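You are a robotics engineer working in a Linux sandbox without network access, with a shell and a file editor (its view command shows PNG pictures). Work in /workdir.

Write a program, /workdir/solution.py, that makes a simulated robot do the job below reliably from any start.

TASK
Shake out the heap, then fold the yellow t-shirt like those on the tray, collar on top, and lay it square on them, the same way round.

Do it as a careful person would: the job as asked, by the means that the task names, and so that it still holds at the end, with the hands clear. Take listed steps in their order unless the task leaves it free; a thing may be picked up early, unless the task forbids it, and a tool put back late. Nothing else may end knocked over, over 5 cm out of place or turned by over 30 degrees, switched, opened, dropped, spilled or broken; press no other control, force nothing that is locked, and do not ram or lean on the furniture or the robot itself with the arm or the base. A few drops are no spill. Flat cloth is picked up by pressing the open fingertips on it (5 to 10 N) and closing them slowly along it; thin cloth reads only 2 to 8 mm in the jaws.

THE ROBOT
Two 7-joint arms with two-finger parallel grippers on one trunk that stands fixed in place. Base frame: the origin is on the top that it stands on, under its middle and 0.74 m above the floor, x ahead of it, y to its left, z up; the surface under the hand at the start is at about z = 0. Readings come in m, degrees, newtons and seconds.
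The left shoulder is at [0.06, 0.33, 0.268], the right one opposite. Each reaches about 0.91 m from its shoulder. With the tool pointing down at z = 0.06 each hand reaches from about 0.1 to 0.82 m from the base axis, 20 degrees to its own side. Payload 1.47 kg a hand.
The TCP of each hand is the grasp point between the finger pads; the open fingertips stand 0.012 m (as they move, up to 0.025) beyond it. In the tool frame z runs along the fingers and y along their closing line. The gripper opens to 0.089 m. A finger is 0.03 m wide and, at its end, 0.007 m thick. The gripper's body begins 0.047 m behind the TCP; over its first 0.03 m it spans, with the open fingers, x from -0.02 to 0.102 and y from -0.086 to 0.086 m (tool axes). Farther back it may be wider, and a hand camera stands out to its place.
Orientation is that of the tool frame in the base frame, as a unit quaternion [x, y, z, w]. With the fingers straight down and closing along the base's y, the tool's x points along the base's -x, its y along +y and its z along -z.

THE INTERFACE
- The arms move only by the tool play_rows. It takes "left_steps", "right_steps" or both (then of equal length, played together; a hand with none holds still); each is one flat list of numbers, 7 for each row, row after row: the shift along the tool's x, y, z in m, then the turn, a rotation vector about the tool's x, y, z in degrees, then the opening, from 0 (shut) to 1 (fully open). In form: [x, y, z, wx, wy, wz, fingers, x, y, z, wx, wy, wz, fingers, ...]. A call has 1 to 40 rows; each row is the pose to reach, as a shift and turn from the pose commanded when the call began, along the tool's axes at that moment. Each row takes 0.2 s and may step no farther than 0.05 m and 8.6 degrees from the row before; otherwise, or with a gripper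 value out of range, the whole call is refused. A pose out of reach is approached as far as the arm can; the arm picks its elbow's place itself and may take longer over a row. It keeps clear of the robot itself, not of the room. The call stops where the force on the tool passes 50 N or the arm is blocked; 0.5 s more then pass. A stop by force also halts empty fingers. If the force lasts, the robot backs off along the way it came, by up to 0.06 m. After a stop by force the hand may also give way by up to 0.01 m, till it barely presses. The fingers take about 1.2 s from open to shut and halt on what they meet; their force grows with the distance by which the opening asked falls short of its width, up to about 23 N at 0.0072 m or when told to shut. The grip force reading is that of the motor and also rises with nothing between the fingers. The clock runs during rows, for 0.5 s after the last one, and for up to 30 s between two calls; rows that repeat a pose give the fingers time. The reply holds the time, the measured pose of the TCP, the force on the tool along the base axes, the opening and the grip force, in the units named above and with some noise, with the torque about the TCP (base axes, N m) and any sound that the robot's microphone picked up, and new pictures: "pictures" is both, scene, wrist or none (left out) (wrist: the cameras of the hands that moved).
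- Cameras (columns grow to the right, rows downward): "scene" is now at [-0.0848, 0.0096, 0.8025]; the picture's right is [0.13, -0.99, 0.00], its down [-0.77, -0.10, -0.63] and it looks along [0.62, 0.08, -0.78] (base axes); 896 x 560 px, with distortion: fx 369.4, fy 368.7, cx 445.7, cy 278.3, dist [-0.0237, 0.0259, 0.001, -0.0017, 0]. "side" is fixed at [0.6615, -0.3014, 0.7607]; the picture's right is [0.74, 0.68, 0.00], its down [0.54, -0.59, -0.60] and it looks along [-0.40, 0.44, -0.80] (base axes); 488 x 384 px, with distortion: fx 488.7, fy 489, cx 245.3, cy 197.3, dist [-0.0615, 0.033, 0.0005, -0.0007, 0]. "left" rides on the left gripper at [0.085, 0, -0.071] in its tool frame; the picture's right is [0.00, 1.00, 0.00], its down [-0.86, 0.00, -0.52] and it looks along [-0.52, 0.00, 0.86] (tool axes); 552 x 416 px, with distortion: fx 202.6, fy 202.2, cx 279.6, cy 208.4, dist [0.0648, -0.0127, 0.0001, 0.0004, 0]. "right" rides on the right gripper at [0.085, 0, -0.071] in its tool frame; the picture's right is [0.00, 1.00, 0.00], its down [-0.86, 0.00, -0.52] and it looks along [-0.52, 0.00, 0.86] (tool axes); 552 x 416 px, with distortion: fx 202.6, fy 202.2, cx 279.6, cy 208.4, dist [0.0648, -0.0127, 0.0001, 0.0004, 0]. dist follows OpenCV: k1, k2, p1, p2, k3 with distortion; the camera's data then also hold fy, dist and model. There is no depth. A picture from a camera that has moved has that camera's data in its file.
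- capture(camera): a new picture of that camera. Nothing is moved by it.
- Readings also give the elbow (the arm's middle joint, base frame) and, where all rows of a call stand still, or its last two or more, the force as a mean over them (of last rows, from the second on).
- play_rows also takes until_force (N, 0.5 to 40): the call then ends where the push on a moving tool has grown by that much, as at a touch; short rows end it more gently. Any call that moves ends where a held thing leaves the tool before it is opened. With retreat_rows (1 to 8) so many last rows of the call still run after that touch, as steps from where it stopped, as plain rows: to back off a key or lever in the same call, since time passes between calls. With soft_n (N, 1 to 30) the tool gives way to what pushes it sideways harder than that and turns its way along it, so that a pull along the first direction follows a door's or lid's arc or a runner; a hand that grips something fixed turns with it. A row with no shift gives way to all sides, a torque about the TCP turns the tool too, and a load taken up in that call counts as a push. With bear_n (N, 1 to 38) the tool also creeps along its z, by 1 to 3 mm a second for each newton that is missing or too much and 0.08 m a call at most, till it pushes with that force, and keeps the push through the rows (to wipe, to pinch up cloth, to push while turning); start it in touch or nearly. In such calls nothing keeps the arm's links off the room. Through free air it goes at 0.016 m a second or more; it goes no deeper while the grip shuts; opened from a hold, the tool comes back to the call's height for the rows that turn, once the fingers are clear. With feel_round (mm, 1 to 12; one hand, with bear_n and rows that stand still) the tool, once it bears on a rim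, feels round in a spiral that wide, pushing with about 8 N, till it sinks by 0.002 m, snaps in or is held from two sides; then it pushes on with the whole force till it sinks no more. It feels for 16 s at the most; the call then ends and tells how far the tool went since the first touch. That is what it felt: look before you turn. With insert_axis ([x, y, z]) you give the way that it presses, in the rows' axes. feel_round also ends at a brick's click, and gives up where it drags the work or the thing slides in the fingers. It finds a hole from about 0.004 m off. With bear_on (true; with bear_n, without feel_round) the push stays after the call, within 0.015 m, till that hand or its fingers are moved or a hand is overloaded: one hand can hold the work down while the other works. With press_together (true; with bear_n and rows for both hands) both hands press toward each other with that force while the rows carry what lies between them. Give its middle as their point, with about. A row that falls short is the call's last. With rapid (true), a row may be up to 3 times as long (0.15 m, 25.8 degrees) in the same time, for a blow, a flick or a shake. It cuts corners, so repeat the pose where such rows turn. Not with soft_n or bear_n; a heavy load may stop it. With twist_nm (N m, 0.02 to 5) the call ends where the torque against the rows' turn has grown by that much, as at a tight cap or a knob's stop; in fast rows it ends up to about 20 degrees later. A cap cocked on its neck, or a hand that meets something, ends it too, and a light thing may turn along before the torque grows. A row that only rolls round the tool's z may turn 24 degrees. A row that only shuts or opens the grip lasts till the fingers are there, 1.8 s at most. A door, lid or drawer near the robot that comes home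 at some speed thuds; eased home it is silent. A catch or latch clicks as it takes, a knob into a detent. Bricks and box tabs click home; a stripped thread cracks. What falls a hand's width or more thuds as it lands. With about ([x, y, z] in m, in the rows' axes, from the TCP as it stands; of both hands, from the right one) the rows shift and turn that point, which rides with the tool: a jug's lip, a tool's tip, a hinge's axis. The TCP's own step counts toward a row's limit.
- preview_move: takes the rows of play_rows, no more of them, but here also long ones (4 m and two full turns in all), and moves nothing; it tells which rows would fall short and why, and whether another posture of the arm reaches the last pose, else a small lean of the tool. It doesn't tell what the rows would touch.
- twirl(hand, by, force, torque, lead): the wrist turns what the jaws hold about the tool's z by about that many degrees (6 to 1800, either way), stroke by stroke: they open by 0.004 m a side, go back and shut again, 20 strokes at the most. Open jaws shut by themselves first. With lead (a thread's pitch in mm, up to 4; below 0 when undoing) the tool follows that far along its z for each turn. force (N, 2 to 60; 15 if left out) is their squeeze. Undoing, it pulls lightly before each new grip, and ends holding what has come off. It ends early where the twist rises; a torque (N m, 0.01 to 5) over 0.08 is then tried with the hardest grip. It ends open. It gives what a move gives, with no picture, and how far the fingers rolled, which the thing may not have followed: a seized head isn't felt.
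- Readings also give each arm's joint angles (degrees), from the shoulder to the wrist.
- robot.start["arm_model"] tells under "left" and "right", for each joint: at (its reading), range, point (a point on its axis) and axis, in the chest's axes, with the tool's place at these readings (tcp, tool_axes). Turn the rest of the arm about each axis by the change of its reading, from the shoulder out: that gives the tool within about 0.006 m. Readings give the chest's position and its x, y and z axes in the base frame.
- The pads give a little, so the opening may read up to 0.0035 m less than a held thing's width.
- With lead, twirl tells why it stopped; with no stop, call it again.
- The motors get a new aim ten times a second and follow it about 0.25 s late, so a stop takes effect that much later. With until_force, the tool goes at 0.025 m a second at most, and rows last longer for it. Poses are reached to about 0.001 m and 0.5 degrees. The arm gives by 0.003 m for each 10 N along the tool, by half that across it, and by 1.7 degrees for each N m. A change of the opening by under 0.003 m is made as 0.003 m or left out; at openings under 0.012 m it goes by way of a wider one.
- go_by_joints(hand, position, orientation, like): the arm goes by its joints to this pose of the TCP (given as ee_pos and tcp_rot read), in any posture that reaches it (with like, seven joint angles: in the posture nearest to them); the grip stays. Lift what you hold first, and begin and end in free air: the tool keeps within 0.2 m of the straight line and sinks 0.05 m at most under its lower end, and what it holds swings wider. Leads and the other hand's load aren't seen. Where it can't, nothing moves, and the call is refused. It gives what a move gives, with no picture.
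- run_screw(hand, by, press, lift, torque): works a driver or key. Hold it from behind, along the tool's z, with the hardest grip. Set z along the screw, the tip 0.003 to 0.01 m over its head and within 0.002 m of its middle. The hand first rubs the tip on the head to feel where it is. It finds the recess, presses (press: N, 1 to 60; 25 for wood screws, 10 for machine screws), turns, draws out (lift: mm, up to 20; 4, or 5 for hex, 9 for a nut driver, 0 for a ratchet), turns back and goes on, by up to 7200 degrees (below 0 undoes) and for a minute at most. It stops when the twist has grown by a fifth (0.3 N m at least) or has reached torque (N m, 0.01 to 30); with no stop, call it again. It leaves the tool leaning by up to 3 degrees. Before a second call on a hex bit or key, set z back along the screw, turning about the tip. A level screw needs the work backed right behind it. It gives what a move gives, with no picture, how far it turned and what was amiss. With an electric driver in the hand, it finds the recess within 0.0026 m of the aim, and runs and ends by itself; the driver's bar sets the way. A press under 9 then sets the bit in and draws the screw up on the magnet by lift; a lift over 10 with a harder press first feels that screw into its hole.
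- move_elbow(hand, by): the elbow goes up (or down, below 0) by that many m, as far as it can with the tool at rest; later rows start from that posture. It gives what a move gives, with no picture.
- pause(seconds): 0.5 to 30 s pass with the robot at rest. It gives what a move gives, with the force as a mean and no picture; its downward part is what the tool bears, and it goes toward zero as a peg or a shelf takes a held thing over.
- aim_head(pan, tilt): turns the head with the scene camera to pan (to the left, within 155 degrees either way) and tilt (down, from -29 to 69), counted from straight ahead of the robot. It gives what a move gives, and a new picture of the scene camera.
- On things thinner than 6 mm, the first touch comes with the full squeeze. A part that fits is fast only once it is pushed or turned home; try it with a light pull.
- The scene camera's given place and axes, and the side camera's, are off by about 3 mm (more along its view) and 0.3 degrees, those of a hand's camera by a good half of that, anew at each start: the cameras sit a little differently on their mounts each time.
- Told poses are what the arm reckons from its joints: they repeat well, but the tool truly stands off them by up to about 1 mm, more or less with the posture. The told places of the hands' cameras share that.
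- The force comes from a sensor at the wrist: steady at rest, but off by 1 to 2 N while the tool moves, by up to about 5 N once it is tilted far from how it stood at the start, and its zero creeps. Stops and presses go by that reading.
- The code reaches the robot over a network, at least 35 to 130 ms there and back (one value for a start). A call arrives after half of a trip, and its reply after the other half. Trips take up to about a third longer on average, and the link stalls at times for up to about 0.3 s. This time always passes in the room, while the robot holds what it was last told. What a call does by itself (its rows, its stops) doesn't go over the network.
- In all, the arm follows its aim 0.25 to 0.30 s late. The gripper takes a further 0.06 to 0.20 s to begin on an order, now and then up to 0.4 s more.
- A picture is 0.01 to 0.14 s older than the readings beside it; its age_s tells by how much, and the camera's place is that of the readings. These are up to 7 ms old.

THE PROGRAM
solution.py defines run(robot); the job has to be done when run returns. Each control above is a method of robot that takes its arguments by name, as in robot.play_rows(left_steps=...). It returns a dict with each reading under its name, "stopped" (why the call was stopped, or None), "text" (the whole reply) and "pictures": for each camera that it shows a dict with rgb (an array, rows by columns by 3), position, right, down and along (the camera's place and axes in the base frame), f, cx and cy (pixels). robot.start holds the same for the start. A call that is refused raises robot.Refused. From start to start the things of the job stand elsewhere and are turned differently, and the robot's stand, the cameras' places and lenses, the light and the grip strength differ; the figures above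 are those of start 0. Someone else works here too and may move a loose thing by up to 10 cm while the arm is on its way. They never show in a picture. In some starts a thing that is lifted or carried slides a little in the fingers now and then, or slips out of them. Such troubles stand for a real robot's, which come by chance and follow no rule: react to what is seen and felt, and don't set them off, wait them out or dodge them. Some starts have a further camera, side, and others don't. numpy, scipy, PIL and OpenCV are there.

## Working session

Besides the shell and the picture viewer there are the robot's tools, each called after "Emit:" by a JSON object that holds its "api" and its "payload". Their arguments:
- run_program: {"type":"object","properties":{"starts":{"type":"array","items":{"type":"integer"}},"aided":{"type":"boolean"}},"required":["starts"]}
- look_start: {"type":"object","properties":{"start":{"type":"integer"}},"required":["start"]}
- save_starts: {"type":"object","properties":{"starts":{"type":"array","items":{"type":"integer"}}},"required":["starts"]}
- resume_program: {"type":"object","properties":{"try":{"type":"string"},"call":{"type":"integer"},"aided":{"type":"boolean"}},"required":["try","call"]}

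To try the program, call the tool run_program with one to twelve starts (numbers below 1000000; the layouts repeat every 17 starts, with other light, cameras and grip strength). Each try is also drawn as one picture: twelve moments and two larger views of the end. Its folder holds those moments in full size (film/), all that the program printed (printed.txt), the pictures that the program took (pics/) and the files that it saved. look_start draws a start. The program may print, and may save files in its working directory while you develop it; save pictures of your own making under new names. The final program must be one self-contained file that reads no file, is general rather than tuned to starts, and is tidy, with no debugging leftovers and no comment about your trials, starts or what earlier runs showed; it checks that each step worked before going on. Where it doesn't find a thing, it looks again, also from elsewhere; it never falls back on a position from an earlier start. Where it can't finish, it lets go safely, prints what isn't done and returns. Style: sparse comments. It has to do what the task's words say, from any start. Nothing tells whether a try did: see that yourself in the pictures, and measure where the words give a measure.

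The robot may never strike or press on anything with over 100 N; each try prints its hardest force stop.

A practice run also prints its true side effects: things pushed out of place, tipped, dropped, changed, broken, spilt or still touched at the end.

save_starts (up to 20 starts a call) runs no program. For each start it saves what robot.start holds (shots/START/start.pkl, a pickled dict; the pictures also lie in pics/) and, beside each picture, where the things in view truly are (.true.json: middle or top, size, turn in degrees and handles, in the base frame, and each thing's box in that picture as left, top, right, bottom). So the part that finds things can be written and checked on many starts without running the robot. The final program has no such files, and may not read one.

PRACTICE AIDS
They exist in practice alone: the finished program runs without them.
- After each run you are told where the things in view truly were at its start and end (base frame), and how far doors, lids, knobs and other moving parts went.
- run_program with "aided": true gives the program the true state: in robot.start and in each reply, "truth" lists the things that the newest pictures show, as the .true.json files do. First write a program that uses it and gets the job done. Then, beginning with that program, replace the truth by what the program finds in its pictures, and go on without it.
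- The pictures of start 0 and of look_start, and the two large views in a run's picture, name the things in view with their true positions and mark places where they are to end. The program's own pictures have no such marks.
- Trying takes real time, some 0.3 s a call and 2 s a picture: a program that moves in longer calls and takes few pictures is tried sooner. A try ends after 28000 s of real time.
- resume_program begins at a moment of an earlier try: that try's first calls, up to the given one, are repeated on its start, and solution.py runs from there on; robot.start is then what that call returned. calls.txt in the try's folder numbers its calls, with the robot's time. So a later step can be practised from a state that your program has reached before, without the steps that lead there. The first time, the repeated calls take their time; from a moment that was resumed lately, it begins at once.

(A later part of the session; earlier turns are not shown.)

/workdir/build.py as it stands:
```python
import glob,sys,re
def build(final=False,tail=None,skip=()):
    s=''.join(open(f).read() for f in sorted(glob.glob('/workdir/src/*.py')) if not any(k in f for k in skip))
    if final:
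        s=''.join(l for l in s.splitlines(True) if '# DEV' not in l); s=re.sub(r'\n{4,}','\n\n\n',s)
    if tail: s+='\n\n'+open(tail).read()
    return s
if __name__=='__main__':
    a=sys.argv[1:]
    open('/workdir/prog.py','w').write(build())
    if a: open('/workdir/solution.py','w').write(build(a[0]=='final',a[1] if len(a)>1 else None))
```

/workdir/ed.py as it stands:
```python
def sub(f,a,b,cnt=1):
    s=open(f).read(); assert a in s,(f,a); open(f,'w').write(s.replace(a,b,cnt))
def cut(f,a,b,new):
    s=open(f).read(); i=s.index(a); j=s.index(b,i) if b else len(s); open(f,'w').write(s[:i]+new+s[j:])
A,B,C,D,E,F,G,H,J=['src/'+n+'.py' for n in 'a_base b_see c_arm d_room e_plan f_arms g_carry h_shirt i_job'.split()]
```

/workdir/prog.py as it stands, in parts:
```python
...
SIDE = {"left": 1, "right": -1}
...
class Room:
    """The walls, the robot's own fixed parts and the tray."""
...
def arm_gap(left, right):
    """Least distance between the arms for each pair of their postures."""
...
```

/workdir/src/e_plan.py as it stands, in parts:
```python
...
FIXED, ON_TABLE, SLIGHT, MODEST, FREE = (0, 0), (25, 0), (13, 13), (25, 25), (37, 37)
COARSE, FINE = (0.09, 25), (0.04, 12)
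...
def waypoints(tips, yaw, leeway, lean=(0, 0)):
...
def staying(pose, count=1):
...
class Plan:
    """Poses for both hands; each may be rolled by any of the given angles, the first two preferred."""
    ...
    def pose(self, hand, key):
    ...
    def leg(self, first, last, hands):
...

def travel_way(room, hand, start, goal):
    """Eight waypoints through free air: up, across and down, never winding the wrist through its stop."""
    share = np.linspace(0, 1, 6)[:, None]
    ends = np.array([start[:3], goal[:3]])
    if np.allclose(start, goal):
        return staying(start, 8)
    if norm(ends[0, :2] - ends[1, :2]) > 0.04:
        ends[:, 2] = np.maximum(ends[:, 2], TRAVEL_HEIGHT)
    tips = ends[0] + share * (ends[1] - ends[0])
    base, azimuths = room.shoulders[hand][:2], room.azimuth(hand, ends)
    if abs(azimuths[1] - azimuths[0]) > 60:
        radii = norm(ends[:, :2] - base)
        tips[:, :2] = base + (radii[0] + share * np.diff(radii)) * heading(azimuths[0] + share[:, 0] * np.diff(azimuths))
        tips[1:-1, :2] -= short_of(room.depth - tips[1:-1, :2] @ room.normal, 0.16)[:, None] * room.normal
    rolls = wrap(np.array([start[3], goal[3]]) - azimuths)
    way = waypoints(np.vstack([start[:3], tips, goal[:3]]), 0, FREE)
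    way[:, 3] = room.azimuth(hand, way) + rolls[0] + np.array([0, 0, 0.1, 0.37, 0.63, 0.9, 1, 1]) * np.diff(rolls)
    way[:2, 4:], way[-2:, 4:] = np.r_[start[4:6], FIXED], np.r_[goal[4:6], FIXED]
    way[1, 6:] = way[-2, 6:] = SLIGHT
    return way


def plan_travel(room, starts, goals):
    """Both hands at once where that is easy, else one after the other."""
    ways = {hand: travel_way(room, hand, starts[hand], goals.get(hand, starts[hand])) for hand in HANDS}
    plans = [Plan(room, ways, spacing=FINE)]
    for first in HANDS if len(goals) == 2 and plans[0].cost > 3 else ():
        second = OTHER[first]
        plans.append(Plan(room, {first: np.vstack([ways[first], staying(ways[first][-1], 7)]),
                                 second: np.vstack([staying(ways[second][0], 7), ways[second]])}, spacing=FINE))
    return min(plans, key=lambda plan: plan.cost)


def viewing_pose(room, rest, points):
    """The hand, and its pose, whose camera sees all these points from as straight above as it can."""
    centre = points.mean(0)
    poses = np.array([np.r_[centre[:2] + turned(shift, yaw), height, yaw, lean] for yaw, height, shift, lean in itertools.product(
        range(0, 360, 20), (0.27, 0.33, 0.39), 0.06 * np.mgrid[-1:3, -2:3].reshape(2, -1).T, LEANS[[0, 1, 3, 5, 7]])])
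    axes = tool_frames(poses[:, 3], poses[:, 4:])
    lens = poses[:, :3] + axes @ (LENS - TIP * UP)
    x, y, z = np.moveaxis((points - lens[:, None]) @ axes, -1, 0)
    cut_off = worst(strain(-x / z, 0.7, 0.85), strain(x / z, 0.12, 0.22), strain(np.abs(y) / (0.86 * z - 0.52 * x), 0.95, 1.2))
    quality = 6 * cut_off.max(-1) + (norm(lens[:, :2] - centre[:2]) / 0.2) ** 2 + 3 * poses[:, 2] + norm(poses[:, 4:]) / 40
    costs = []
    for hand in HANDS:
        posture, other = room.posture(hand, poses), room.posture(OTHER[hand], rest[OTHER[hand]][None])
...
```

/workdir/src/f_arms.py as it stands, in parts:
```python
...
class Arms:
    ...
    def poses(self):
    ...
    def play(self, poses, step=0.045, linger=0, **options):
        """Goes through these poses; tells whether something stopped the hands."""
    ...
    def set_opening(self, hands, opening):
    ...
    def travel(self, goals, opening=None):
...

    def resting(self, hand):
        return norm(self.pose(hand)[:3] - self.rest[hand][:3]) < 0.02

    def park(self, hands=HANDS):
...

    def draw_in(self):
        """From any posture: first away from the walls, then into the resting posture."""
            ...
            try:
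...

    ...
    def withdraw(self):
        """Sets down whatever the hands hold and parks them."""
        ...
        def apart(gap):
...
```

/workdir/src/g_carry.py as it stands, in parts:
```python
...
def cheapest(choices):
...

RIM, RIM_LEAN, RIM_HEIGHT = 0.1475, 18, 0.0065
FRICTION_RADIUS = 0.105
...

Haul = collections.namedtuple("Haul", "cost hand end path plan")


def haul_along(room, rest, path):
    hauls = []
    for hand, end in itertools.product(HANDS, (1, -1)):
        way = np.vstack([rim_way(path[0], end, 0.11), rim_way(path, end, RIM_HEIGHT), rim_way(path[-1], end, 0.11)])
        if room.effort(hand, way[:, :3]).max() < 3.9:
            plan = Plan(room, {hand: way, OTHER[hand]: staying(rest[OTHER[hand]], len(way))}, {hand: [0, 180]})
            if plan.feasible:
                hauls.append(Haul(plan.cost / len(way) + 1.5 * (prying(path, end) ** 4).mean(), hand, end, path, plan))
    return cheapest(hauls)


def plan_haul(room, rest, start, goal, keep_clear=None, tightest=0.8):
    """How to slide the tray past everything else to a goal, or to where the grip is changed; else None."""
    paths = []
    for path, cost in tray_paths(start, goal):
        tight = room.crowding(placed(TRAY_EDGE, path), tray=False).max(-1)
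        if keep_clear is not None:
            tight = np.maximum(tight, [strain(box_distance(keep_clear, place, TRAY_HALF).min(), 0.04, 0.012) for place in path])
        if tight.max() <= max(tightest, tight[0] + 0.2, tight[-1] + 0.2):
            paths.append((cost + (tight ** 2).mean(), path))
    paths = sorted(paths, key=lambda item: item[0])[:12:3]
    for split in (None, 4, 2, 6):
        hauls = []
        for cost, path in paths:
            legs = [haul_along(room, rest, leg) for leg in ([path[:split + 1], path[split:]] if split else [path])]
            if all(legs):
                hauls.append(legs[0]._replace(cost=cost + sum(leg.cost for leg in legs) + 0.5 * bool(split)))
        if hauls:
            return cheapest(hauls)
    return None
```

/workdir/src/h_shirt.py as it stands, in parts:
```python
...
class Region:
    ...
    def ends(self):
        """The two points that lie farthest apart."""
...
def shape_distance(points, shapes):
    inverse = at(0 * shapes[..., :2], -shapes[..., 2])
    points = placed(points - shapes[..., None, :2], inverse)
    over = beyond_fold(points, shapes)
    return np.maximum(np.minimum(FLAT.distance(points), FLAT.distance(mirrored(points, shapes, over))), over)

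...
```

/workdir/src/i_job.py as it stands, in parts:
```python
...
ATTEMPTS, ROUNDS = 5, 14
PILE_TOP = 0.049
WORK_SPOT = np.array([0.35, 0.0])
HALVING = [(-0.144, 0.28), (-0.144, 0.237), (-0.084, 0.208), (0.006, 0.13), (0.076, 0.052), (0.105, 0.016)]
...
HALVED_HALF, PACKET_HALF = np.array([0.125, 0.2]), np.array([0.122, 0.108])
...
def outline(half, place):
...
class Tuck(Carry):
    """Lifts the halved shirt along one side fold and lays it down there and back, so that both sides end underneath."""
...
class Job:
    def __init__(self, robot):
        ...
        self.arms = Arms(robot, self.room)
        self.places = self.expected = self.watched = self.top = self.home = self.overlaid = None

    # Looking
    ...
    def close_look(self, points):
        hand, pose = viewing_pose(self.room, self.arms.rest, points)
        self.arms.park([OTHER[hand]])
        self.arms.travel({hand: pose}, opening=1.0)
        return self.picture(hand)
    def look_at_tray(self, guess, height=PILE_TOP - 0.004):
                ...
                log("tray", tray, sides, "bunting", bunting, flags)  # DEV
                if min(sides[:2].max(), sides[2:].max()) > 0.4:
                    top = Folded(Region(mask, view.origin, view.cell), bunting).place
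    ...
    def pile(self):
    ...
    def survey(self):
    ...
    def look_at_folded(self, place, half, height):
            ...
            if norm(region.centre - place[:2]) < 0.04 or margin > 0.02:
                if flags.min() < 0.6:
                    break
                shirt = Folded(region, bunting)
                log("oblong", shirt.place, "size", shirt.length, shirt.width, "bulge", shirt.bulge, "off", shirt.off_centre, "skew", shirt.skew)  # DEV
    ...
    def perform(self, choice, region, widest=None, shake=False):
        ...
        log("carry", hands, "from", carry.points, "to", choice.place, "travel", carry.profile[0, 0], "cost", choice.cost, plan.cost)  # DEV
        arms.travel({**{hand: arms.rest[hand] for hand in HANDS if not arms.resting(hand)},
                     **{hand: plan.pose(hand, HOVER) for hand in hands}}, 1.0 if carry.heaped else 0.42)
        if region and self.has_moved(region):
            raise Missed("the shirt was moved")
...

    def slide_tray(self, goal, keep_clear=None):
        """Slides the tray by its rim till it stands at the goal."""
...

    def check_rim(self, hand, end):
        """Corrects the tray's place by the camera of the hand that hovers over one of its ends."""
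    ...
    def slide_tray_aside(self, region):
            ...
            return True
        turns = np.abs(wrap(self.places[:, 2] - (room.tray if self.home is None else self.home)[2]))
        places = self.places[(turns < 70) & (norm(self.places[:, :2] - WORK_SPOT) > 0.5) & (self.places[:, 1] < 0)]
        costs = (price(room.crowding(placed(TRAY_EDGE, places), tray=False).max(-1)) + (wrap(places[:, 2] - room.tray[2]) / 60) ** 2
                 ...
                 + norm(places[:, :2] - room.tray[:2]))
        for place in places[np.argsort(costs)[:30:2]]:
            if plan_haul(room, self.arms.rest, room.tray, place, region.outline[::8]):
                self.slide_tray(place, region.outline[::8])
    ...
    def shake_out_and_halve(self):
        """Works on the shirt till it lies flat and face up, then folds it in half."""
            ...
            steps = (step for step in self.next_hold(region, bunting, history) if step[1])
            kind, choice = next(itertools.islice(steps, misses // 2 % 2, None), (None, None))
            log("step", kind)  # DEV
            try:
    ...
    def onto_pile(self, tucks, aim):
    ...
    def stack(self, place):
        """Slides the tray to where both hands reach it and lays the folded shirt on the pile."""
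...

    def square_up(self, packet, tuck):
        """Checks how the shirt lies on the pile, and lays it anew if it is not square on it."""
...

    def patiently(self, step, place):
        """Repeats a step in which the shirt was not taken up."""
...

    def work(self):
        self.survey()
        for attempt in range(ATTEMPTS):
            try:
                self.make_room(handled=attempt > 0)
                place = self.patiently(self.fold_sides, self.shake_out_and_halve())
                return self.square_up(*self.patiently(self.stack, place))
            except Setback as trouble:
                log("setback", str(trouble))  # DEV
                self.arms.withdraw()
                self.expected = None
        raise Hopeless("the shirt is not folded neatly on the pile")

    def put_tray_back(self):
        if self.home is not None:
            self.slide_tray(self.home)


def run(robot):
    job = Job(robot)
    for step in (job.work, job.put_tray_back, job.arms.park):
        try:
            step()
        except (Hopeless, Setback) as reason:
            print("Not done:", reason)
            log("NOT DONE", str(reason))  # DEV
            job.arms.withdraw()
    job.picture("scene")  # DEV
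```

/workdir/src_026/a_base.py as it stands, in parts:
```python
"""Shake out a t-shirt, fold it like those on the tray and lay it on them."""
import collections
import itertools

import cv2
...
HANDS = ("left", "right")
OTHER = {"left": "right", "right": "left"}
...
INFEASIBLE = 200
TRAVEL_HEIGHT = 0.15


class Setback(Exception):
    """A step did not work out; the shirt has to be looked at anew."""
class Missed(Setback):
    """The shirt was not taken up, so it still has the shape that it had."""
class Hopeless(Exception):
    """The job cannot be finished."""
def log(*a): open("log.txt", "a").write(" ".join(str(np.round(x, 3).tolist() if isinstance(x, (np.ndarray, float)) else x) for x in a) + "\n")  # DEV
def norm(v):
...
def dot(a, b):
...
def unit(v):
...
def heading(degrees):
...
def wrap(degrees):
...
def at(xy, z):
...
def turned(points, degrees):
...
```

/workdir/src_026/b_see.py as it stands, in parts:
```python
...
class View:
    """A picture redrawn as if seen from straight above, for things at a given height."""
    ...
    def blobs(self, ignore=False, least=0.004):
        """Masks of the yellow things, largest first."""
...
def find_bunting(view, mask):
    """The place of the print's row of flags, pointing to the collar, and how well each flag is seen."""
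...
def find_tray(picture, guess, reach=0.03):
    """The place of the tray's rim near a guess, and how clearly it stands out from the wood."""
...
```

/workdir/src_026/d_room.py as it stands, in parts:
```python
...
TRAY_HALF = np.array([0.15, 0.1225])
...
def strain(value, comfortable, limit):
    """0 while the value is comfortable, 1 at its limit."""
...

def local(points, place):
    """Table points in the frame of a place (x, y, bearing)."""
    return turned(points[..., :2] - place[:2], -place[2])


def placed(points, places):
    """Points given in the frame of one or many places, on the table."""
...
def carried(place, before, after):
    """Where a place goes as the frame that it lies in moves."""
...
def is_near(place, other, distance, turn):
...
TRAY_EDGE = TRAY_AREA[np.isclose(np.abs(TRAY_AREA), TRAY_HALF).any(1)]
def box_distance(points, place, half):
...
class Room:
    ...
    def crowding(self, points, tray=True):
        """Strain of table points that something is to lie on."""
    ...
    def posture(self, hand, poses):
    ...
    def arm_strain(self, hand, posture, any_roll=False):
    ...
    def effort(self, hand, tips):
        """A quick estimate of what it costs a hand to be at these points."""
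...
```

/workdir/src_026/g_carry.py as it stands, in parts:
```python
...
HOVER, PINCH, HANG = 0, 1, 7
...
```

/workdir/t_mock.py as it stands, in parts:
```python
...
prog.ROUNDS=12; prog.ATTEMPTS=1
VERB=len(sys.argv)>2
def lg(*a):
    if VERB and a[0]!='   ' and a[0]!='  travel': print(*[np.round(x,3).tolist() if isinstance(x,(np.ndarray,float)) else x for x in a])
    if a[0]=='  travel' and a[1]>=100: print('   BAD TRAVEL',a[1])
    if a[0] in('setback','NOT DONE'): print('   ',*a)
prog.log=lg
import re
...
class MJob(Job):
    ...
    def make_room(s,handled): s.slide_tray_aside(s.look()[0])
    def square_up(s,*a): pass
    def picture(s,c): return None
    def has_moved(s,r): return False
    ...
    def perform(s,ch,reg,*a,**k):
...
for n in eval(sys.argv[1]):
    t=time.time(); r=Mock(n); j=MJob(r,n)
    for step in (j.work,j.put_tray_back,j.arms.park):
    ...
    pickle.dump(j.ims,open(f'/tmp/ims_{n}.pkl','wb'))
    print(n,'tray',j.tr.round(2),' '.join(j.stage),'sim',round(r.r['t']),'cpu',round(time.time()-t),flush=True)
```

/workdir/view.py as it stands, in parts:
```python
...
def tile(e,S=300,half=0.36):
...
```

```bash
cd /workdir && python3 - <<'E'
from ed import *
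cut(G,"RIM, RIM_LEAN, RIM_HEIGHT","Haul = coll",'''RIM, RIM_LEAN, RIM_HEIGHT, RIM_OPENING = 0.1475, 18, 0.0065, 0.165
RIM_APPROACH = np.array([(0.04, 0.105), (0.001, 0.016)])  # outward and up, so that the inner finger passes the pile
FRICTION_RADIUS = 0.105


def rim_way(trays, end):
    """A hand on the rim at one end of the tray, leaning away from the pile."""
    tips = at(placed([[end * RIM, 0]], trays)[:, 0], RIM_HEIGHT)
    return waypoints(tips, trays[:, 2] + 90, FIXED, -end * RIM_LEAN * heading(trays[:, 2]))


def rim_approach(grip, slant=1):
    way = np.tile(grip, (len(RIM_APPROACH), 1))
    way[:, :3] += at(-slant * RIM_APPROACH[:, :1] * unit(grip[4:6]), RIM_APPROACH[:, 1])
    return way


def tray_paths(start, goal):
    """Straight and bowed ways from one place to another, and their prices."""
    share = np.linspace(0, 1, 9)[:, None]
    shift = np.r_[goal[:2] - start[:2], wrap(goal[2] - start[2])]
    bow, skew, twist = np.array(list(itertools.product(np.linspace(-0.45, 0.45, 13), (0, -0.6, 0.6), range(-45, 46, 15)))).T
    aside = bow[:, None, None] * (1 + skew[:, None, None] * (2 * share - 1)) * turned(shift[:2], 90)
    return (start + share * shift + 4 * share * (1 - share) * at(aside, twist[:, None]),
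            0.6 * np.abs(bow) + 0.05 * np.abs(skew) + np.abs(twist) / 300)


def prying(paths, end):
    """Price of the torque with which the tray's friction pries the jaws apart."""
    shifts, spins = np.diff(paths[..., :2], axis=-2), FRICTION_RADIUS * np.radians(np.diff(paths[..., 2]))
    torques = FRICTION_RADIUS * spins - end * RIM * dot(shifts, heading(paths[..., 1:, 2] + 90))
    return 2.5 * ((torques / np.hypot(FRICTION_RADIUS, RIM) / (np.hypot(norm(shifts), spins) + 1e-6)) ** 4).mean(-1)


''')
cut(G,"def haul_along",None,'''def haul_along(room, rest, path):
    hauls = []
    for hand, end in itertools.product(HANDS, (1, -1)):
        way = rim_way(path, end)
        way = np.vstack([rim_approach(way[0]), way, rim_approach(way[-1])[::-1]])
        if room.effort(hand, way[:, :3]).max() < 3.9:
            plan = Plan(room, {hand: way, OTHER[hand]: staying(rest[OTHER[hand]], len(way))}, {hand: [0, 180]})
            if plan.feasible:
                hauls.append(Haul(plan.cost / len(way) + prying(path, end), hand, end, path, plan))
    return cheapest(hauls)


def plan_haul(room, rest, start, goal, keep_clear=None, tightest=0.8):
    """How to slide the tray past everything else to a goal, or to where the grip is changed; else None."""
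    paths, costs = tray_paths(start, goal)
    tight = room.crowding(placed(TRAY_EDGE, paths), tray=False).max(-1)
    if keep_clear is not None:
        tight = np.maximum(tight, strain(box_distance(keep_clear, paths, TRAY_HALF).min(-1), 0.04, 0.012))
    costs += (tight ** 2).mean(-1)
    guess = costs + np.min([room.effort(hand, at(placed([[end * RIM, 0]], paths)[..., 0, :], 0)).mean(-1) + prying(paths, end)
                            for hand, end in itertools.product(HANDS, (1, -1))], axis=0)
    passable = np.flatnonzero(tight.max(-1) <= max(tightest, tight[0, 0] + 0.2, tight[0, -1] + 0.2))
    tried = {*passable[np.argsort(guess[passable])[:9:3]], *passable[np.argsort(costs[passable])[:9:4]]}
    for split in (None, 4, 2, 6):
        hauls = []
        for k in tried:
            legs = [haul_along(room, rest, leg) for leg in ([paths[k, :split + 1], paths[k, split:]] if split else [paths[k]])]
            if all(legs):
                hauls.append(legs[0]._replace(cost=costs[k] + sum(leg.cost for leg in legs) + 0.5 * bool(split)))
        if hauls:
            return cheapest(hauls)
    return None
''')
sub(D,'''def local(points, place):
    """Table points in the frame of a place (x, y, bearing)."""
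    return turned(points[..., :2] - place[:2], -place[2])
''','''def local(points, places):
    """Table points in the frame of one or many places (x, y, bearing)."""
    places = places[..., None, :] if places.ndim > 1 else places
    shifts = points[..., :2] - places[..., :2]
    return np.stack([dot(shifts, heading(places[..., 2] + turn)) for turn in (0, 90)], -1)
''')
sub(H,'''    inverse = at(0 * shapes[..., :2], -shapes[..., 2])
    points = placed(points - shapes[..., None, :2], inverse)
''','''    points = local(points, shapes)
''')
cut(J,"    def slide_tray(self","    def check_rim",'''    def find_haul(self, goal, keep_clear):
        """Straight to the goal, else by way of a place where the tray has stood."""
        room, rest = self.room, self.arms.rest
        for tightest, stop in itertools.product((0.8, 1.1, 1.4), [goal] + self.stands):
            if stop is goal or not is_near(stop, room.tray, 0.03, 10) and plan_haul(room, rest, stop, goal, keep_clear, tightest):
                haul = plan_haul(room, rest, room.tray, stop, keep_clear, tightest)
                if haul:
                    return haul
        return None

    def slide_tray(self, goal, keep_clear=None):
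        """Slides the tray by its rim till it stands at the goal."""
        self.stands.append(self.room.tray)
        for _ in range(8):
            haul = None if is_near(self.room.tray, goal, 0.015, 5) else self.find_haul(goal, keep_clear)
            if haul is None:
                break
            log("haul", haul.hand, haul.end, self.room.tray, goal, haul.cost, float(prying(haul.path, haul.end)))  # DEV
            self.arms.park([OTHER[haul.hand]])
            self.arms.travel({haul.hand: haul.plan.pose(haul.hand, 0)}, RIM_OPENING)
            self.check_rim(haul.hand, haul.end)
            if is_near(self.room.tray, haul.path[0], 0.02, 6):
                self.drag(haul)
                self.check_rim(haul.hand, haul.end)
        if not is_near(self.room.tray, goal, 0.04, 20):
            raise Setback("the tray could not be slid to its place")

    def drag(self, haul):
        arms, room, hand, plan = self.arms, self.room, haul.hand, haul.plan
        seen, planned = rim_way(np.array([room.tray, haul.path[0]]), haul.end)
        shift = np.r_[(seen - planned)[:4], 0, 0] * [1, 1, 1, 0, 0, 0]
        arms.play({hand: plan.leg(0, 1, [hand])[hand] + shift}, step=0.03)
        arms.play({hand: plan.pose(hand, 2) + shift}, until_force=6)
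        if arms.pose(hand)[2] < RIM_HEIGHT + 0.003:
            arms.set_opening([hand], 0.0)
            if 0.002 < arms.reading[hand + "_gripper_width"] < 0.012:
                with contextlib.suppress(Setback):
                    arms.play(plan.leg(2, len(haul.path) + 1, [hand]), step=0.025)
                room.tray = haul.path[norm(rim_way(haul.path, haul.end)[:, :3] - arms.pose(hand)[:3]).argmin()]
            arms.set_opening([hand], RIM_OPENING)
        ways = [rim_approach(arms.pose(hand), slant)[::-1] for slant in (1, 0.5, 0)]
        arms.play({hand: min(ways, key=lambda way: room.arm_strain(hand, room.posture(hand, way)).max() > 1)}, step=0.03)

''')
sub(J,"np.r_[(seen - planned)[:4], 0, 0] * [1, 1, 1, 0, 0, 0]","np.r_[(seen - planned)[:3], 0, 0, 0]")
sub(A,"import collections\n","import collections\nimport contextlib\n")
sub(J,"self.places = self.expected = self.watched = self.top = self.home = self.overlaid = None\n","self.places = self.expected = self.watched = self.top = self.overlaid = None\n        self.stands = []\n")
sub(J,"""        turns = np.abs(wrap(self.places[:, 2] - (room.tray if self.home is None else self.home)[2]))
""","""        turns = np.abs(wrap(self.places[:, 2] - (self.stands + [room.tray])[0][2]))
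""")
sub(J,"""        for place in places[np.argsort(costs)[:30:2]]:
""","""        known = [stand for stand in self.stands if box_distance(WORK_SPOT, stand, TRAY_HALF) > 0.33]
        for place in known + list(places[np.argsort(costs)[:30:2]]):
""")
sub(J,"""        if self.home is not None:
            self.slide_tray(self.home)""","""        if self.stands:
            self.slide_tray(self.stands[0])""")
E
git diff --no-index --stat src_026/h_shirt.py src/h_shirt.py | tail -1; tail -5 src/g_carry.py; head -5 src/h_shirt.py
```

```text
            if all(legs):
                hauls.append(legs[0]._replace(cost=costs[k] + sum(leg.cost for leg in legs) + 0.5 * bool(split)))
        if hauls:
            return cheapest(hauls)
    return None


# ---------------------------------------------------------------- the shirt's shape

# The flat shirt, seen from its row of flags: x runs to the collar, y to the side.bash: git: command not found
```

```bash
cd /workdir && python3 - <<'E'
from ed import *
sub(J,"                if flags.min() < 0.6:\n                    break\n                shirt = Folded","                if np.sort(flags)[1] < 0.6:\n                    break\n                shirt = Folded")
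sub(J,'''        arms.travel({**{hand: arms.rest[hand] for hand in HANDS if not arms.resting(hand)},
                     **{hand: plan.pose(hand, HOVER) for hand in hands}}, 1.0 if carry.heaped else 0.42)
''','''        arms.approach({hand: plan.pose(hand, HOVER) for hand in hands}, 1.0 if carry.heaped else 0.42)
''')
sub(F,'''    def resting(self, hand):''','''    def approach(self, goals, opening):
        """Travels only by a way that is clear, if need be from the resting poses; an idle hand is parked."""
        self.park([hand for hand in HANDS if hand not in goals])
        for _ in range(2):
            if plan_travel(self.room, self.poses(), goals).feasible:
                with contextlib.suppress(Setback):
                    return self.travel(goals, opening)
                break
            self.park()
        raise Missed("the hands found no way to the shirt")

    def resting(self, hand):''')
sub(J,"""            kind, choice = next(itertools.islice(steps, misses // 2 % 2, None), (None, None))
""","""            kind, choice = [(None, None), *itertools.islice(steps, misses // 2 + 1)][-1]
""")
cut(J,"    def square_up(self","    def patiently",'''    def inspect(self, packet, slack=0.0):
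        """Where the print of the shirt on the pile is, and whether the shirt lies square there."""
        picture = self.close_look(at(outline(PACKET_HALF + 0.025, self.pile()), 0.06))
        tray, sides = find_tray(picture, self.room.tray, 0.015)
        self.room.tray = tray if well_seen(sides) else self.room.tray
        pile = self.pile()
        view, above = (View(picture, pile, 0.3, PILE_TOP + height) for height in (0.015, 0.03))
        if not (view.blobs() and above.blobs()):
            raise Setback("the shirt is not seen on the pile")
        bunting, flags = find_bunting(above, above.blobs()[0])
        if flags.min() < 0.6:
            raise Setback("the shirt on the pile does not show its print")
        reach = np.abs(np.percentile(local(view.points[view.blobs()[0]], pile), [0.3, 99.7], axis=0)).max(0)
        along, across = local(carried(packet.place, packet.bunting, bunting), pile)[0], local(bunting, pile)[1]
        turn = wrap(bunting[2] - pile[2])
        log("stacked", "reach", reach - PACKET_HALF, "along", along, "across", across, "turn", turn, "flags", flags.min(), sides)  # DEV
        return bunting, ((reach < PACKET_HALF + 0.016 + slack).all() and abs(across) < 0.018 + slack and abs(turn) < 7 + 400 * slack
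                         and abs(along) + abs(packet.length / 2 - PACKET_HALF[0]) < 0.02 + slack)

    def square_up(self, packet, tuck):
        """Lays the shirt on the pile anew till it is square on it."""
        for retries in (2, 1, 0):
            bunting, square = self.inspect(packet)
            if square:
                return
            if retries:
                grips = placed(local(tuck.points, packet.bunting), bunting)
                again = Tuck(grips, carried(packet.place, packet.bunting, bunting), start=PILE_TOP, onto=PILE_TOP)
                self.perform(self.onto_pile([again], self.pile()), None, again.span + 0.02)
        raise Setback("the shirt does not lie square on the pile")

''')
sub(J,"if min(sides[:2].max(), sides[2:].max()) > 0.4:","if well_seen(sides):")
s=open(B).read(); open(B,'w').write(s+'''

def well_seen(sides):
    return min(sides[:2].max(), sides[2:].max()) > 0.4
''')
cut(J,"    def work(self)",None,'''    def work(self):
        self.survey()
        for attempt in range(ATTEMPTS):
            try:
                self.make_room(handled=attempt > 0)
                place = self.patiently(self.fold_sides, self.shake_out_and_halve())
                packet, tuck = self.patiently(self.stack, place)
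                self.square_up(packet, tuck)
                self.put_tray_back()
                if self.inspect(packet, slack=0.005)[1]:
                    return
            except Setback as trouble:
                log("setback", str(trouble))  # DEV
                self.arms.withdraw()
            self.expected = None
        raise Hopeless("the shirt is not folded neatly on the pile")

    def put_tray_back(self):
        try:
            if self.stands and not is_near(self.room.tray, self.stands[0], 0.025, 12):
                self.slide_tray(self.stands[0])
        except Setback:
            raise Hopeless("the tray is not back in its place")


def run(robot):
    job = Job(robot)
    for step in (job.work, job.put_tray_back, job.arms.park):
        try:
            step()
        except (Hopeless, Setback) as reason:
            print("Not done:", reason)
            log("NOT DONE", str(reason))  # DEV
            job.arms.withdraw()
    job.picture("scene")  # DEV
''')
sub(J,'''            self.arms.park([OTHER[haul.hand]])
            self.arms.travel({haul.hand: haul.plan.pose(haul.hand, 0)}, RIM_OPENING)
            self.check_rim(haul.hand, haul.end)
            if is_near(self.room.tray, haul.path[0], 0.02, 6):
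                self.drag(haul)
                self.check_rim(haul.hand, haul.end)
''','''            try:
                self.arms.approach({haul.hand: haul.plan.pose(haul.hand, 0)}, RIM_OPENING)
                self.check_rim(haul.hand, haul.end)
                if is_near(self.room.tray, haul.path[0], 0.02, 6):
                    self.drag(haul)
                    self.check_rim(haul.hand, haul.end)
            except Setback as trouble:
                log("setback", str(trouble))  # DEV
                self.arms.withdraw()
''')
sub(F,"the hands found no way to the shirt","the hands found no clear way")
sub(J,"PILE_TOP = 0.049\n","ATTEMPTS = 2  # DEV\nPILE_TOP = 0.049\n")
sub('t_mock.py',"    def square_up(s,*a): pass\n","    def inspect(s,*a,**k): s.close_look(at(outline(PACKET_HALF+0.025,s.pile()),0.06)); return None,True\n")
sub('t_mock.py',"    if a[0] in('setback','NOT DONE'): print('   ',*a)","    if a[0] in('setback','NOT DONE'): print('   ',*a)\n    if a[0]=='haul': H.append('%s%+d:%.2f'%(a[1][0],a[2],a[-1]))")
sub('t_mock.py',"VERB=len","H=[]\nVERB=len")
sub('t_mock.py',"' '.join(j.stage),","' '.join(j.stage),'|',' '.join(H),")
sub('t_mock.py',"t=time.time(); r=Mock","H.clear(); t=time.time(); r=Mock")
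E
python3 build.py; (W=0.005 python3 t_mock.py "range(0,9)" > m1.txt 2>&1 & W=0.005 python3 t_mock.py "range(9,17)" > m2.txt 2>&1; wait); cat m1.txt m2.txt
```

```text
   BAD TRAVEL 203.9
0 tray [ 0.49 -0.51 47.  ] r:0.50/0.3 r:0.60/0.6 rl:0.30/3.2 lr:0.24/3.5 r:0.60/1.1 rl:0.30/3.9 lr:0.24/4.3 r:0.60/1.1 rl:0.30/4.7 lr:0.35f/2.8 lr:0.14/0.9 lr:0.06/-1.2 lr:0.06/0.9 | r+1:0.03 r+1:0.02 sim 420 cpu 55
1 tray [ 0.14 -0.54  2.  ] r:0.50/0.1 l:0.60/0.3 rl:0.36/0.3 lr:0.36/1.0 l:0.60/0.3 rl:0.36/1.7 lr:0.39f/1.2 lr:0.14/0.2 lr:0.06/-1.3 lr:0.06/0.9 | r+1:0.00 r+1:0.00 sim 352 cpu 14
   BAD TRAVEL 204.0
2 tray [ 0.36 -0.42 31.71] r:0.50/0.2 r:0.60/0.5 rl:0.36/1.0 rl:0.39f/1.1 rl:0.14/0.6 rl:0.06/-0.5 rl:0.06/0.8 | r+1:0.92 r+1:1.39 r+1:0.49 sim 280 cpu 13
   BAD TRAVEL 203.1
3 tray [ 0.38 -0.43 37.5 ] r:0.50/0.2 r:0.60/0.4 rl:0.36/0.8 rl:0.39f/0.9 rl:0.14/0.5 rl:0.06/-0.5 rl:0.06/0.8 | r+1:0.88 r+1:1.39 r+1:1.13 sim 281 cpu 13
   BAD TRAVEL 201.9
4 tray [ 0.  -0.6  0. ] r:0.50/0.2 l:0.60/0.4 lr:0.36/0.9 lr:0.39f/1.0 lr:0.14/0.7 lr:0.06/-0.5 lr:0.06/1.3 | r-1:0.00 r-1:0.01 sim 279 cpu 12
5 tray [  0.1   -0.61 -22.  ] l:0.50/0.2 r:0.60/0.3 rl:0.30/1.7 lr:0.30/2.6 rl:0.39f/3.0 rl:0.39f/3.1 lr:0.14/1.4 rl:0.06/1.8 rl:0.06/0.9 | r+1:0.49 r+1:0.46 sim 382 cpu 38
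   BAD TRAVEL 202.5
6 tray [ 0.35 -0.41 33.5 ] r:0.50/0.2 r:0.60/0.5 rl:0.36/1.2 lr:0.39/2.5 lr:0.14/0.7 lr:0.06/-1.2 lr:0.06/1.0 | r+1:0.34 r+1:0.03 r+1:0.06 sim 277 cpu 15
   BAD TRAVEL 203.2
7 tray [ 0.42 -0.48 50.  ] r:0.50/0.2 r:0.60/0.4 lr:0.36/1.4 lr:0.39f/0.9 lr:0.14/0.6 lr:0.06/-1.2 lr:0.06/0.9 | r+1:0.31 r+1:0.02 r+1:0.02 sim 271 cpu 12
   BAD TRAVEL 207.4
   BAD TRAVEL 1023.8
8 tray [ 0.  -0.6  0. ] l:0.50/0.3 r:0.60/0.7 rl:0.30/3.8 rl:0.30/5.1 lr:0.35f/3.8 lr:0.35f/5.2 lr:0.14/1.6 lr:0.06/7.3 rl:0.06/2.5 | r+1:0.49 r+1:0.53 sim 424 cpu 79
   BAD TRAVEL 405.3
9 tray [ 0.42 -0.48 50.  ] r:0.50/0.2 r:0.60/0.5 rl:0.36/2.7 lr:0.39f/1.4 lr:0.14/0.8 lr:0.06/-1.0 lr:0.06/0.9 | r-1:0.17 r+1:0.03 r+1:0.06 sim 264 cpu 18
   BAD TRAVEL 404.9
10 tray [ 0.34 -0.4  34.5 ] r:0.50/0.2 r:0.60/0.2 rl:0.36/0.9 lr:0.39f/1.5 lr:0.14/0.7 lr:0.06/-0.9 lr:0.06/1.1 | r+1:0.35 r+1:0.03 r+1:0.09 sim 279 cpu 13
   BAD TRAVEL 203.0
11 tray [ 0.42 -0.48 50.  ] r:0.50/0.2 r:0.60/0.4 rl:0.36/1.0 rl:0.36/1.4 rl:0.39f/1.0 rl:0.14/0.6 rl:0.06/-0.4 rl:0.06/1.0 | r+1:0.31 r+1:1.77 r+1:1.02 sim 313 cpu 17
   BAD TRAVEL 404.9
12 tray [ 0.42 -0.48 50.  ] r:0.50/0.2 r:0.60/0.5 rl:0.36/2.6 rl:0.24/3.2 r:0.60/0.5 rl:0.36/3.3 lr:0.39f/1.3 lr:0.14/0.7 lr:0.06/-1.1 lr:0.06/0.9 | r+1:0.32 r+1:0.03 r+1:0.02 sim 352 cpu 35
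   BAD TRAVEL 203.2
13 tray [ 0.39 -0.52 46.  ] r:0.50/0.2 r:0.60/0.5 rl:0.36/1.1 lr:0.39f/1.6 lr:0.14/0.6 lr:0.06/-1.0 lr:0.06/1.0 | r+1:0.01 r+1:0.01 sim 249 cpu 14
14 tray [ 0.43 -0.53 60.  ] r:0.50/0.3 r:0.60/0.5 rl:0.24/3.7 lr:0.39f/2.7 rl:0.14/0.4 lr:0.06/-0.6 lr:0.06/1.6 | r-1:0.04 r+1:0.04 sim 263 cpu 23
   BAD TRAVEL 202.4
15 tray [ 0.41 -0.47 66.5 ] r:0.50/0.2 r:0.60/0.5 lr:0.36/1.7 lr:0.36/1.5 rl:0.35/2.2 rl:0.14/0.7 rl:0.06/-0.7 rl:0.06/1.0 | r+1:0.38 r+1:1.45 r+1:0.77 sim 293 cpu 18
   BAD TRAVEL 204.4
    setback the hands found no clear way
    setback the hands found no clear way
    setback the hands found no clear way
    setback the folded shirt could not be taken up
   NOT DONE the shirt is not folded neatly on the pile
16 tray [ 0.  -0.6  0. ] l:0.50/0.3 r:0.60/0.6 rl:0.24/8.0 rl:0.24/9.7 lr:0.23/12.4 lr:0.35f/7.8 lr:0.35f/5.5 lr:0.14/1.6 lr:0.06/8.3 | r-1:0.01 r-1:0.02 sim 422 cpu 104
```

```bash
cd /workdir && cat t_bad.py; ls -t /tmp/bad_* | head -20 > /tmp/lst; python3 - <<'E'
import pickle,numpy as np
from prog import *
sh={h:np.array([0.06,SIDE[h]*0.33,0.268]) for h in HANDS}
for f in open('/tmp/lst').read().split():
    fa,de,re_,st,go=pickle.load(open(f,'rb')); room=Room(sh,fa,de); room.right_end=re_
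    p=plan_travel(room,st,go); L,R=(room.posture(h,p.poses[h]) for h in HANDS)
    gaps=np.array([arm_gap(L.links[k:k+1],R.links[k:k+1])[0,0] for k in range(len(L.links))]); sl,sr=room.arm_strain('left',L),room.arm_strain('right',R)
    print(round(fa),round(p.cost),{h[0]:(st[h][:4].round(2).tolist(),go[h][:4].round(2).tolist()) for h in go},'n',len(gaps),'gap',gaps.min().round(3),gaps.argmin(),'L',sl.max().round(2),sl.argmax(),'R',sr.max().round(2),sr.argmax())
E
```

```text
import pickle,glob,numpy as np,sys
from prog import *
import prog
sh={'left':np.array([0.06,0.33,0.268]),'right':np.array([0.06,-0.33,0.268])}
def why(room,hand,pose):
    p=room.posture(hand,pose); L,j=p.links,p.joints
    tw=room.depth-L[...,:2]@room.normal
    g={'wall':tw,'rail':np.hypot(np.maximum(tw-RAIL_DEPTH,0),short_of(L[...,2],RAIL_BOTTOM)),'rend':room.right_end-L[...,:2]@room.rightward,'post':segment_distance(L,*HEAD_POST)-0.05,'foot':norm(L-[0.045,0,0.09])-0.045}
    d={k:strain((v-LINK_RADII).min(),0.04,0.012) for k,v in g.items()}
    d.update(spare=strain(p.spare,0.04,0.012),rad=strain(p.radius,0.12,0.05),j0=strain(abs(j[0]),140,165),j1=strain(j[1],-80,-105),j3=strain(j[3],158,173),j4=strain(abs(j[4]),70,120),j5=strain(j[5],28,12),j6=strain(abs(j[6]),120,150))
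    k=max(d,key=d.get); tot=room.arm_strain(hand,p)
    return (k if d[k]>=tot-1e-6 else 'own',round(float(tot),2))
def explain(room,plan):
    out=[]
    for k in range(len(plan.poses['left'])):
        for h in HANDS:
            w=why(room,h,plan.poses[h][k])
            if w[1]>1: out.append((k,h[0],*w))
        g=arm_gap(*[room.posture(h,plan.poses[h][k:k+1]).links for h in HANDS])[0,0]
        if g<0.008: out.append((k,'arms',round(float(g),3)))
    return len(plan.poses['left']),out
if __name__=='__main__':
  seen=set()
  for f in sorted(glob.glob('/tmp/bad_*')):
    fa,d,re,st,go=pickle.load(open(f,'rb')); room=Room(sh,fa,d); room.right_end=re
    p=plan_travel(room,st,go)
    if round(p.cost) in seen or p.feasible: continue
    seen.add(round(p.cost))
    print(round(fa),round(p.cost),{h[0]:(st[h].round(2).tolist(),go[h].round(2).tolist()) for h in go},explain(room,p)[0],explain(room,p)[1][:4])
0 1024 {'l': ([0.23, 0.03, 0.09, -9.5], [0.27, 0.37, 0.28, 10.0])} n 16 gap -0.03 7 L 0.69 6 R 0.3 0
0 611 {'l': ([0.27, 0.37, 0.28, 10.0], [0.43, 0.25, 0.08, 271.11]), 'r': ([0.27, -0.37, 0.28, -10.0], [0.43, 0.1, 0.08, 271.11])} n 19 gap 0.034 18 L 1.08 17 R 1.17 17
0 610 {'l': ([0.27, 0.37, 0.28, 10.0], [0.43, 0.25, 0.08, 271.11]), 'r': ([0.24, -0.18, 0.27, 0.0], [0.43, 0.1, 0.08, 271.11])} n 18 gap 0.034 17 L 1.08 16 R 1.17 16
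0 611 {'l': ([0.27, 0.37, 0.28, 10.0], [0.43, 0.25, 0.08, 271.11]), 'r': ([0.27, -0.37, 0.28, -10.0], [0.43, 0.1, 0.08, 271.11])} n 19 gap 0.034 18 L 1.08 17 R 1.17 17
0 610 {'l': ([0.27, 0.37, 0.28, 10.0], [0.43, 0.25, 0.08, 271.11]), 'r': ([0.24, -0.18, 0.27, 0.0], [0.43, 0.1, 0.08, 271.11])} n 18 gap 0.034 17 L 1.08 16 R 1.17 16
0 611 {'l': ([0.27, 0.37, 0.28, 10.0], [0.43, 0.25, 0.08, 271.11]), 'r': ([0.27, -0.37, 0.28, -10.0], [0.43, 0.1, 0.08, 271.11])} n 19 gap 0.034 18 L 1.08 17 R 1.17 17
0 610 {'l': ([0.27, 0.37, 0.28, 10.0], [0.43, 0.25, 0.08, 271.11]), 'r': ([0.24, -0.18, 0.27, 0.0], [0.43, 0.1, 0.08, 271.11])} n 18 gap 0.034 17 L 1.08 16 R 1.17 16
0 204 {'l': ([0.43, 0.26, 0.09, 115.5], [0.28, 0.2, 0.33, 0.0])} n 20 gap 1.0 0 L 1.2 1 R 0.0 0
0 207 {'l': ([0.45, 0.29, 0.08, -80.08], [0.27, 0.37, 0.28, 10.0]), 'r': ([0.46, -0.26, 0.08, 158.25], [0.27, -0.37, 0.28, -10.0])} n 36 gap 1.0 0 L 0.54 22 R 1.16 1
45 203 {'l': ([0.17, 0.06, 0.09, -45.25], [0.25, 0.24, 0.28, -25.0])} n 14 gap 0.008 1 L 0.38 2 R 0.0 0
45 202 {'l': ([0.3, 0.18, 0.09, -44.75], [0.25, 0.24, 0.28, -25.0])} n 10 gap 0.005 1 L 0.13 3 R 0.0 0
45 202 {'l': ([0.3, 0.18, 0.09, -45.25], [0.25, 0.24, 0.28, -25.0])} n 10 gap 0.005 1 L 0.13 3 R 0.0 0
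0 202 {'l': ([0.22, 0.09, 0.09, -29.75], [0.27, 0.37, 0.28, 10.0])} n 14 gap 0.007 1 L 0.27 3 R 0.0 0
45 203 {'l': ([0.18, 0.06, 0.09, -44.75], [0.25, 0.24, 0.28, -25.0])} n 14 gap 0.007 1 L 0.31 2 R 0.0 0
45 203 {'l': ([0.18, 0.06, 0.09, -44.75], [0.25, 0.24, 0.28, -25.0])} n 14 gap 0.008 1 L 0.32 2 R 0.0 0
46 405 {'l': ([0.17, 0.05, 0.08, -44.5], [0.24, 0.23, 0.28, -30.0])} n 14 gap 0.004 2 L 0.82 2 R 0.0 0
44 204 {'l': ([0.17, 0.05, 0.08, -45.75], [0.25, 0.24, 0.28, -25.0])} n 14 gap 0.005 1 L 0.86 2 R 0.0 0
45 204 {'l': ([0.17, 0.05, 0.09, -44.75], [0.25, 0.24, 0.28, -25.0])} n 14 gap 0.007 1 L 0.61 3 R 0.0 0
45 203 {'l': ([0.18, 0.06, 0.09, -45.25], [0.25, 0.24, 0.28, -25.0])} n 14 gap 0.008 1 L 0.28 2 R 0.0 0
45 405 {'l': ([0.17, 0.05, 0.09, -45.25], [0.24, 0.22, 0.28, -30.0])} n 14 gap 0.003 2 L 0.7 2 R 0.0 0
```

```bash
cd /workdir && python3 - <<'E'
from ed import *
sub(J,"        self.arms.park([OTHER[hand]])\n        self.arms.travel({hand: pose}, opening=1.0)","        self.arms.make_way([hand])\n        self.arms.travel({hand: pose}, opening=1.0)")
sub(F,'''        """Travels only by a way that is clear, if need be from the resting poses; an idle hand is parked."""
        self.park([hand for hand in HANDS if hand not in goals])
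''','''        """Travels only by a way that is clear, if need be from the resting poses."""
        self.make_way(goals)
''')
sub(F,'''    def draw_in(self):''','''    def make_way(self, hands):
        if not all(hand in hands or self.resting(hand) for hand in HANDS):
            self.park()

    def draw_in(self):''')
sub(A,"TRAVEL_HEIGHT = 0.15\n","")
sub(E,"def travel_way(room, hand, start, goal):","def travel_way(room, hand, start, goal, height):")
sub(E,"np.maximum(ends[:, 2], TRAVEL_HEIGHT)","np.maximum(ends[:, 2], height)")
cut(E,"def plan_travel","def viewing_pose",'''def plan_travel(room, starts, goals):
    """Both hands at once where that is easy, else one after the other; lower only if the rail is in the way."""
    plans = []
    for height in (0.15, 0.1):
        ways = {hand: travel_way(room, hand, starts[hand], goals.get(hand, starts[hand]), height) for hand in HANDS}
        plans.append(Plan(room, ways, spacing=FINE))
        for first in HANDS if len(goals) == 2 and plans[-1].cost > 3 else ():
            second = OTHER[first]
            plans.append(Plan(room, {first: np.vstack([ways[first], staying(ways[first][-1], 7)]),
                                     second: np.vstack([staying(ways[second][0], 7), ways[second]])}, spacing=FINE))
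        if any(plan.feasible for plan in plans):
            break
    return min(plans, key=lambda plan: plan.cost)


''')
E
rm -f /tmp/bad_*; python3 build.py; (W=0.005 python3 t_mock.py "[0,2,3,4,8,9,5]" > m1.txt 2>&1 & W=0.005 python3 t_mock.py "[10,11,12,15,16]" > m2.txt 2>&1; wait); cat m1.txt m2.txt; python3 t_bad.py
```

```text
0 tray [ 0.49 -0.51 47.  ] r:0.50/0.3 r:0.60/0.6 rl:0.30/3.2 lr:0.24/3.5 r:0.60/1.1 rl:0.30/3.9 lr:0.24/4.3 r:0.60/1.1 rl:0.30/4.7 lr:0.35f/2.8 lr:0.14/0.9 lr:0.06/-1.2 lr:0.06/0.9 | r+1:0.03 r+1:0.02 sim 416 cpu 52
2 tray [ 0.36 -0.42 31.71] r:0.50/0.2 r:0.60/0.5 rl:0.36/1.0 rl:0.39f/1.1 rl:0.14/0.6 rl:0.06/-0.5 rl:0.06/0.8 | r+1:0.92 r+1:1.39 r+1:0.49 sim 276 cpu 11
3 tray [ 0.38 -0.43 37.5 ] r:0.50/0.2 r:0.60/0.4 rl:0.36/0.8 rl:0.39f/0.9 rl:0.14/0.5 rl:0.06/-0.5 rl:0.06/0.8 | r+1:0.88 r+1:1.39 r+1:1.13 sim 278 cpu 13
4 tray [ 0.  -0.6  0. ] r:0.50/0.2 l:0.60/0.4 lr:0.36/0.9 lr:0.39f/1.0 lr:0.14/0.7 lr:0.06/-0.5 lr:0.06/1.3 | r-1:0.00 r-1:0.01 sim 278 cpu 11
8 tray [ 0.  -0.6  0. ] l:0.50/0.3 r:0.60/0.7 rl:0.30/3.8 rl:0.30/5.1 lr:0.35f/3.8 lr:0.35f/5.2 lr:0.14/1.6 lr:0.06/7.3 rl:0.06/2.5 | r+1:0.49 r+1:0.53 sim 432 cpu 75
9 tray [ 0.42 -0.48 50.  ] r:0.50/0.2 r:0.60/0.5 rl:0.36/2.7 lr:0.39f/1.4 lr:0.14/0.8 lr:0.06/-1.0 lr:0.06/0.9 | r-1:0.17 r+1:0.03 r+1:0.06 sim 260 cpu 18
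5 tray [  0.1   -0.61 -22.  ] l:0.50/0.2 r:0.60/0.3 rl:0.30/1.7 lr:0.30/2.6 rl:0.39f/3.0 rl:0.39f/3.1 lr:0.14/1.4 rl:0.06/1.8 rl:0.06/0.9 | r+1:0.49 r+1:0.46 sim 379 cpu 37
10 tray [ 0.34 -0.4  34.5 ] r:0.50/0.2 r:0.60/0.2 rl:0.36/0.9 lr:0.39f/1.5 lr:0.14/0.7 lr:0.06/-0.9 lr:0.06/1.1 | r+1:0.35 r+1:0.03 r+1:0.09 sim 274 cpu 12
11 tray [ 0.42 -0.48 50.  ] r:0.50/0.2 r:0.60/0.4 rl:0.36/1.0 rl:0.36/1.4 rl:0.39f/1.0 rl:0.14/0.6 rl:0.06/-0.4 rl:0.06/1.0 | r+1:0.31 r+1:1.77 r+1:1.02 sim 310 cpu 15
12 tray [ 0.42 -0.48 50.  ] r:0.50/0.2 r:0.60/0.5 rl:0.36/2.6 rl:0.24/3.2 r:0.60/0.5 rl:0.36/3.3 lr:0.39f/1.3 lr:0.14/0.7 lr:0.06/-1.1 lr:0.06/0.9 | r+1:0.32 r+1:0.03 r+1:0.02 sim 348 cpu 31
15 tray [ 0.41 -0.47 66.5 ] r:0.50/0.2 r:0.60/0.5 lr:0.36/1.7 lr:0.36/1.5 rl:0.35/2.2 rl:0.14/0.7 rl:0.06/-0.7 rl:0.06/1.0 | r+1:0.38 r+1:1.45 r+1:0.77 sim 290 cpu 17
16 tray [ 0.  -0.6  0. ] l:0.50/0.3 r:0.60/0.6 rl:0.24/8.0 rl:0.24/9.7 lr:0.23/12.4 lr:0.35f/7.8 lr:0.35f/5.5 lr:0.14/1.6 lr:0.06/8.3 lr:0.06/1.6 | r-1:0.01 r-1:0.02 sim 440 cpu 100
0 207 {'l': ([0.27, 0.37, 0.28, 10.0, 0.0, 0.0], [0.43, 0.25, 0.08, 271.11, 12.0, 0.23]), 'r': ([0.24, -0.18, 0.27, 0.0, 12.0, 0.0], [0.43, 0.1, 0.08, 271.11, 11.59, 21.01])} 17 [(14, 'r', 'j6', 1.06)]
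```

```bash
cd /workdir && python3 build.py dev && python3 -m pyflakes solution.py 2>/dev/null | head
```

```text
(no output)
```

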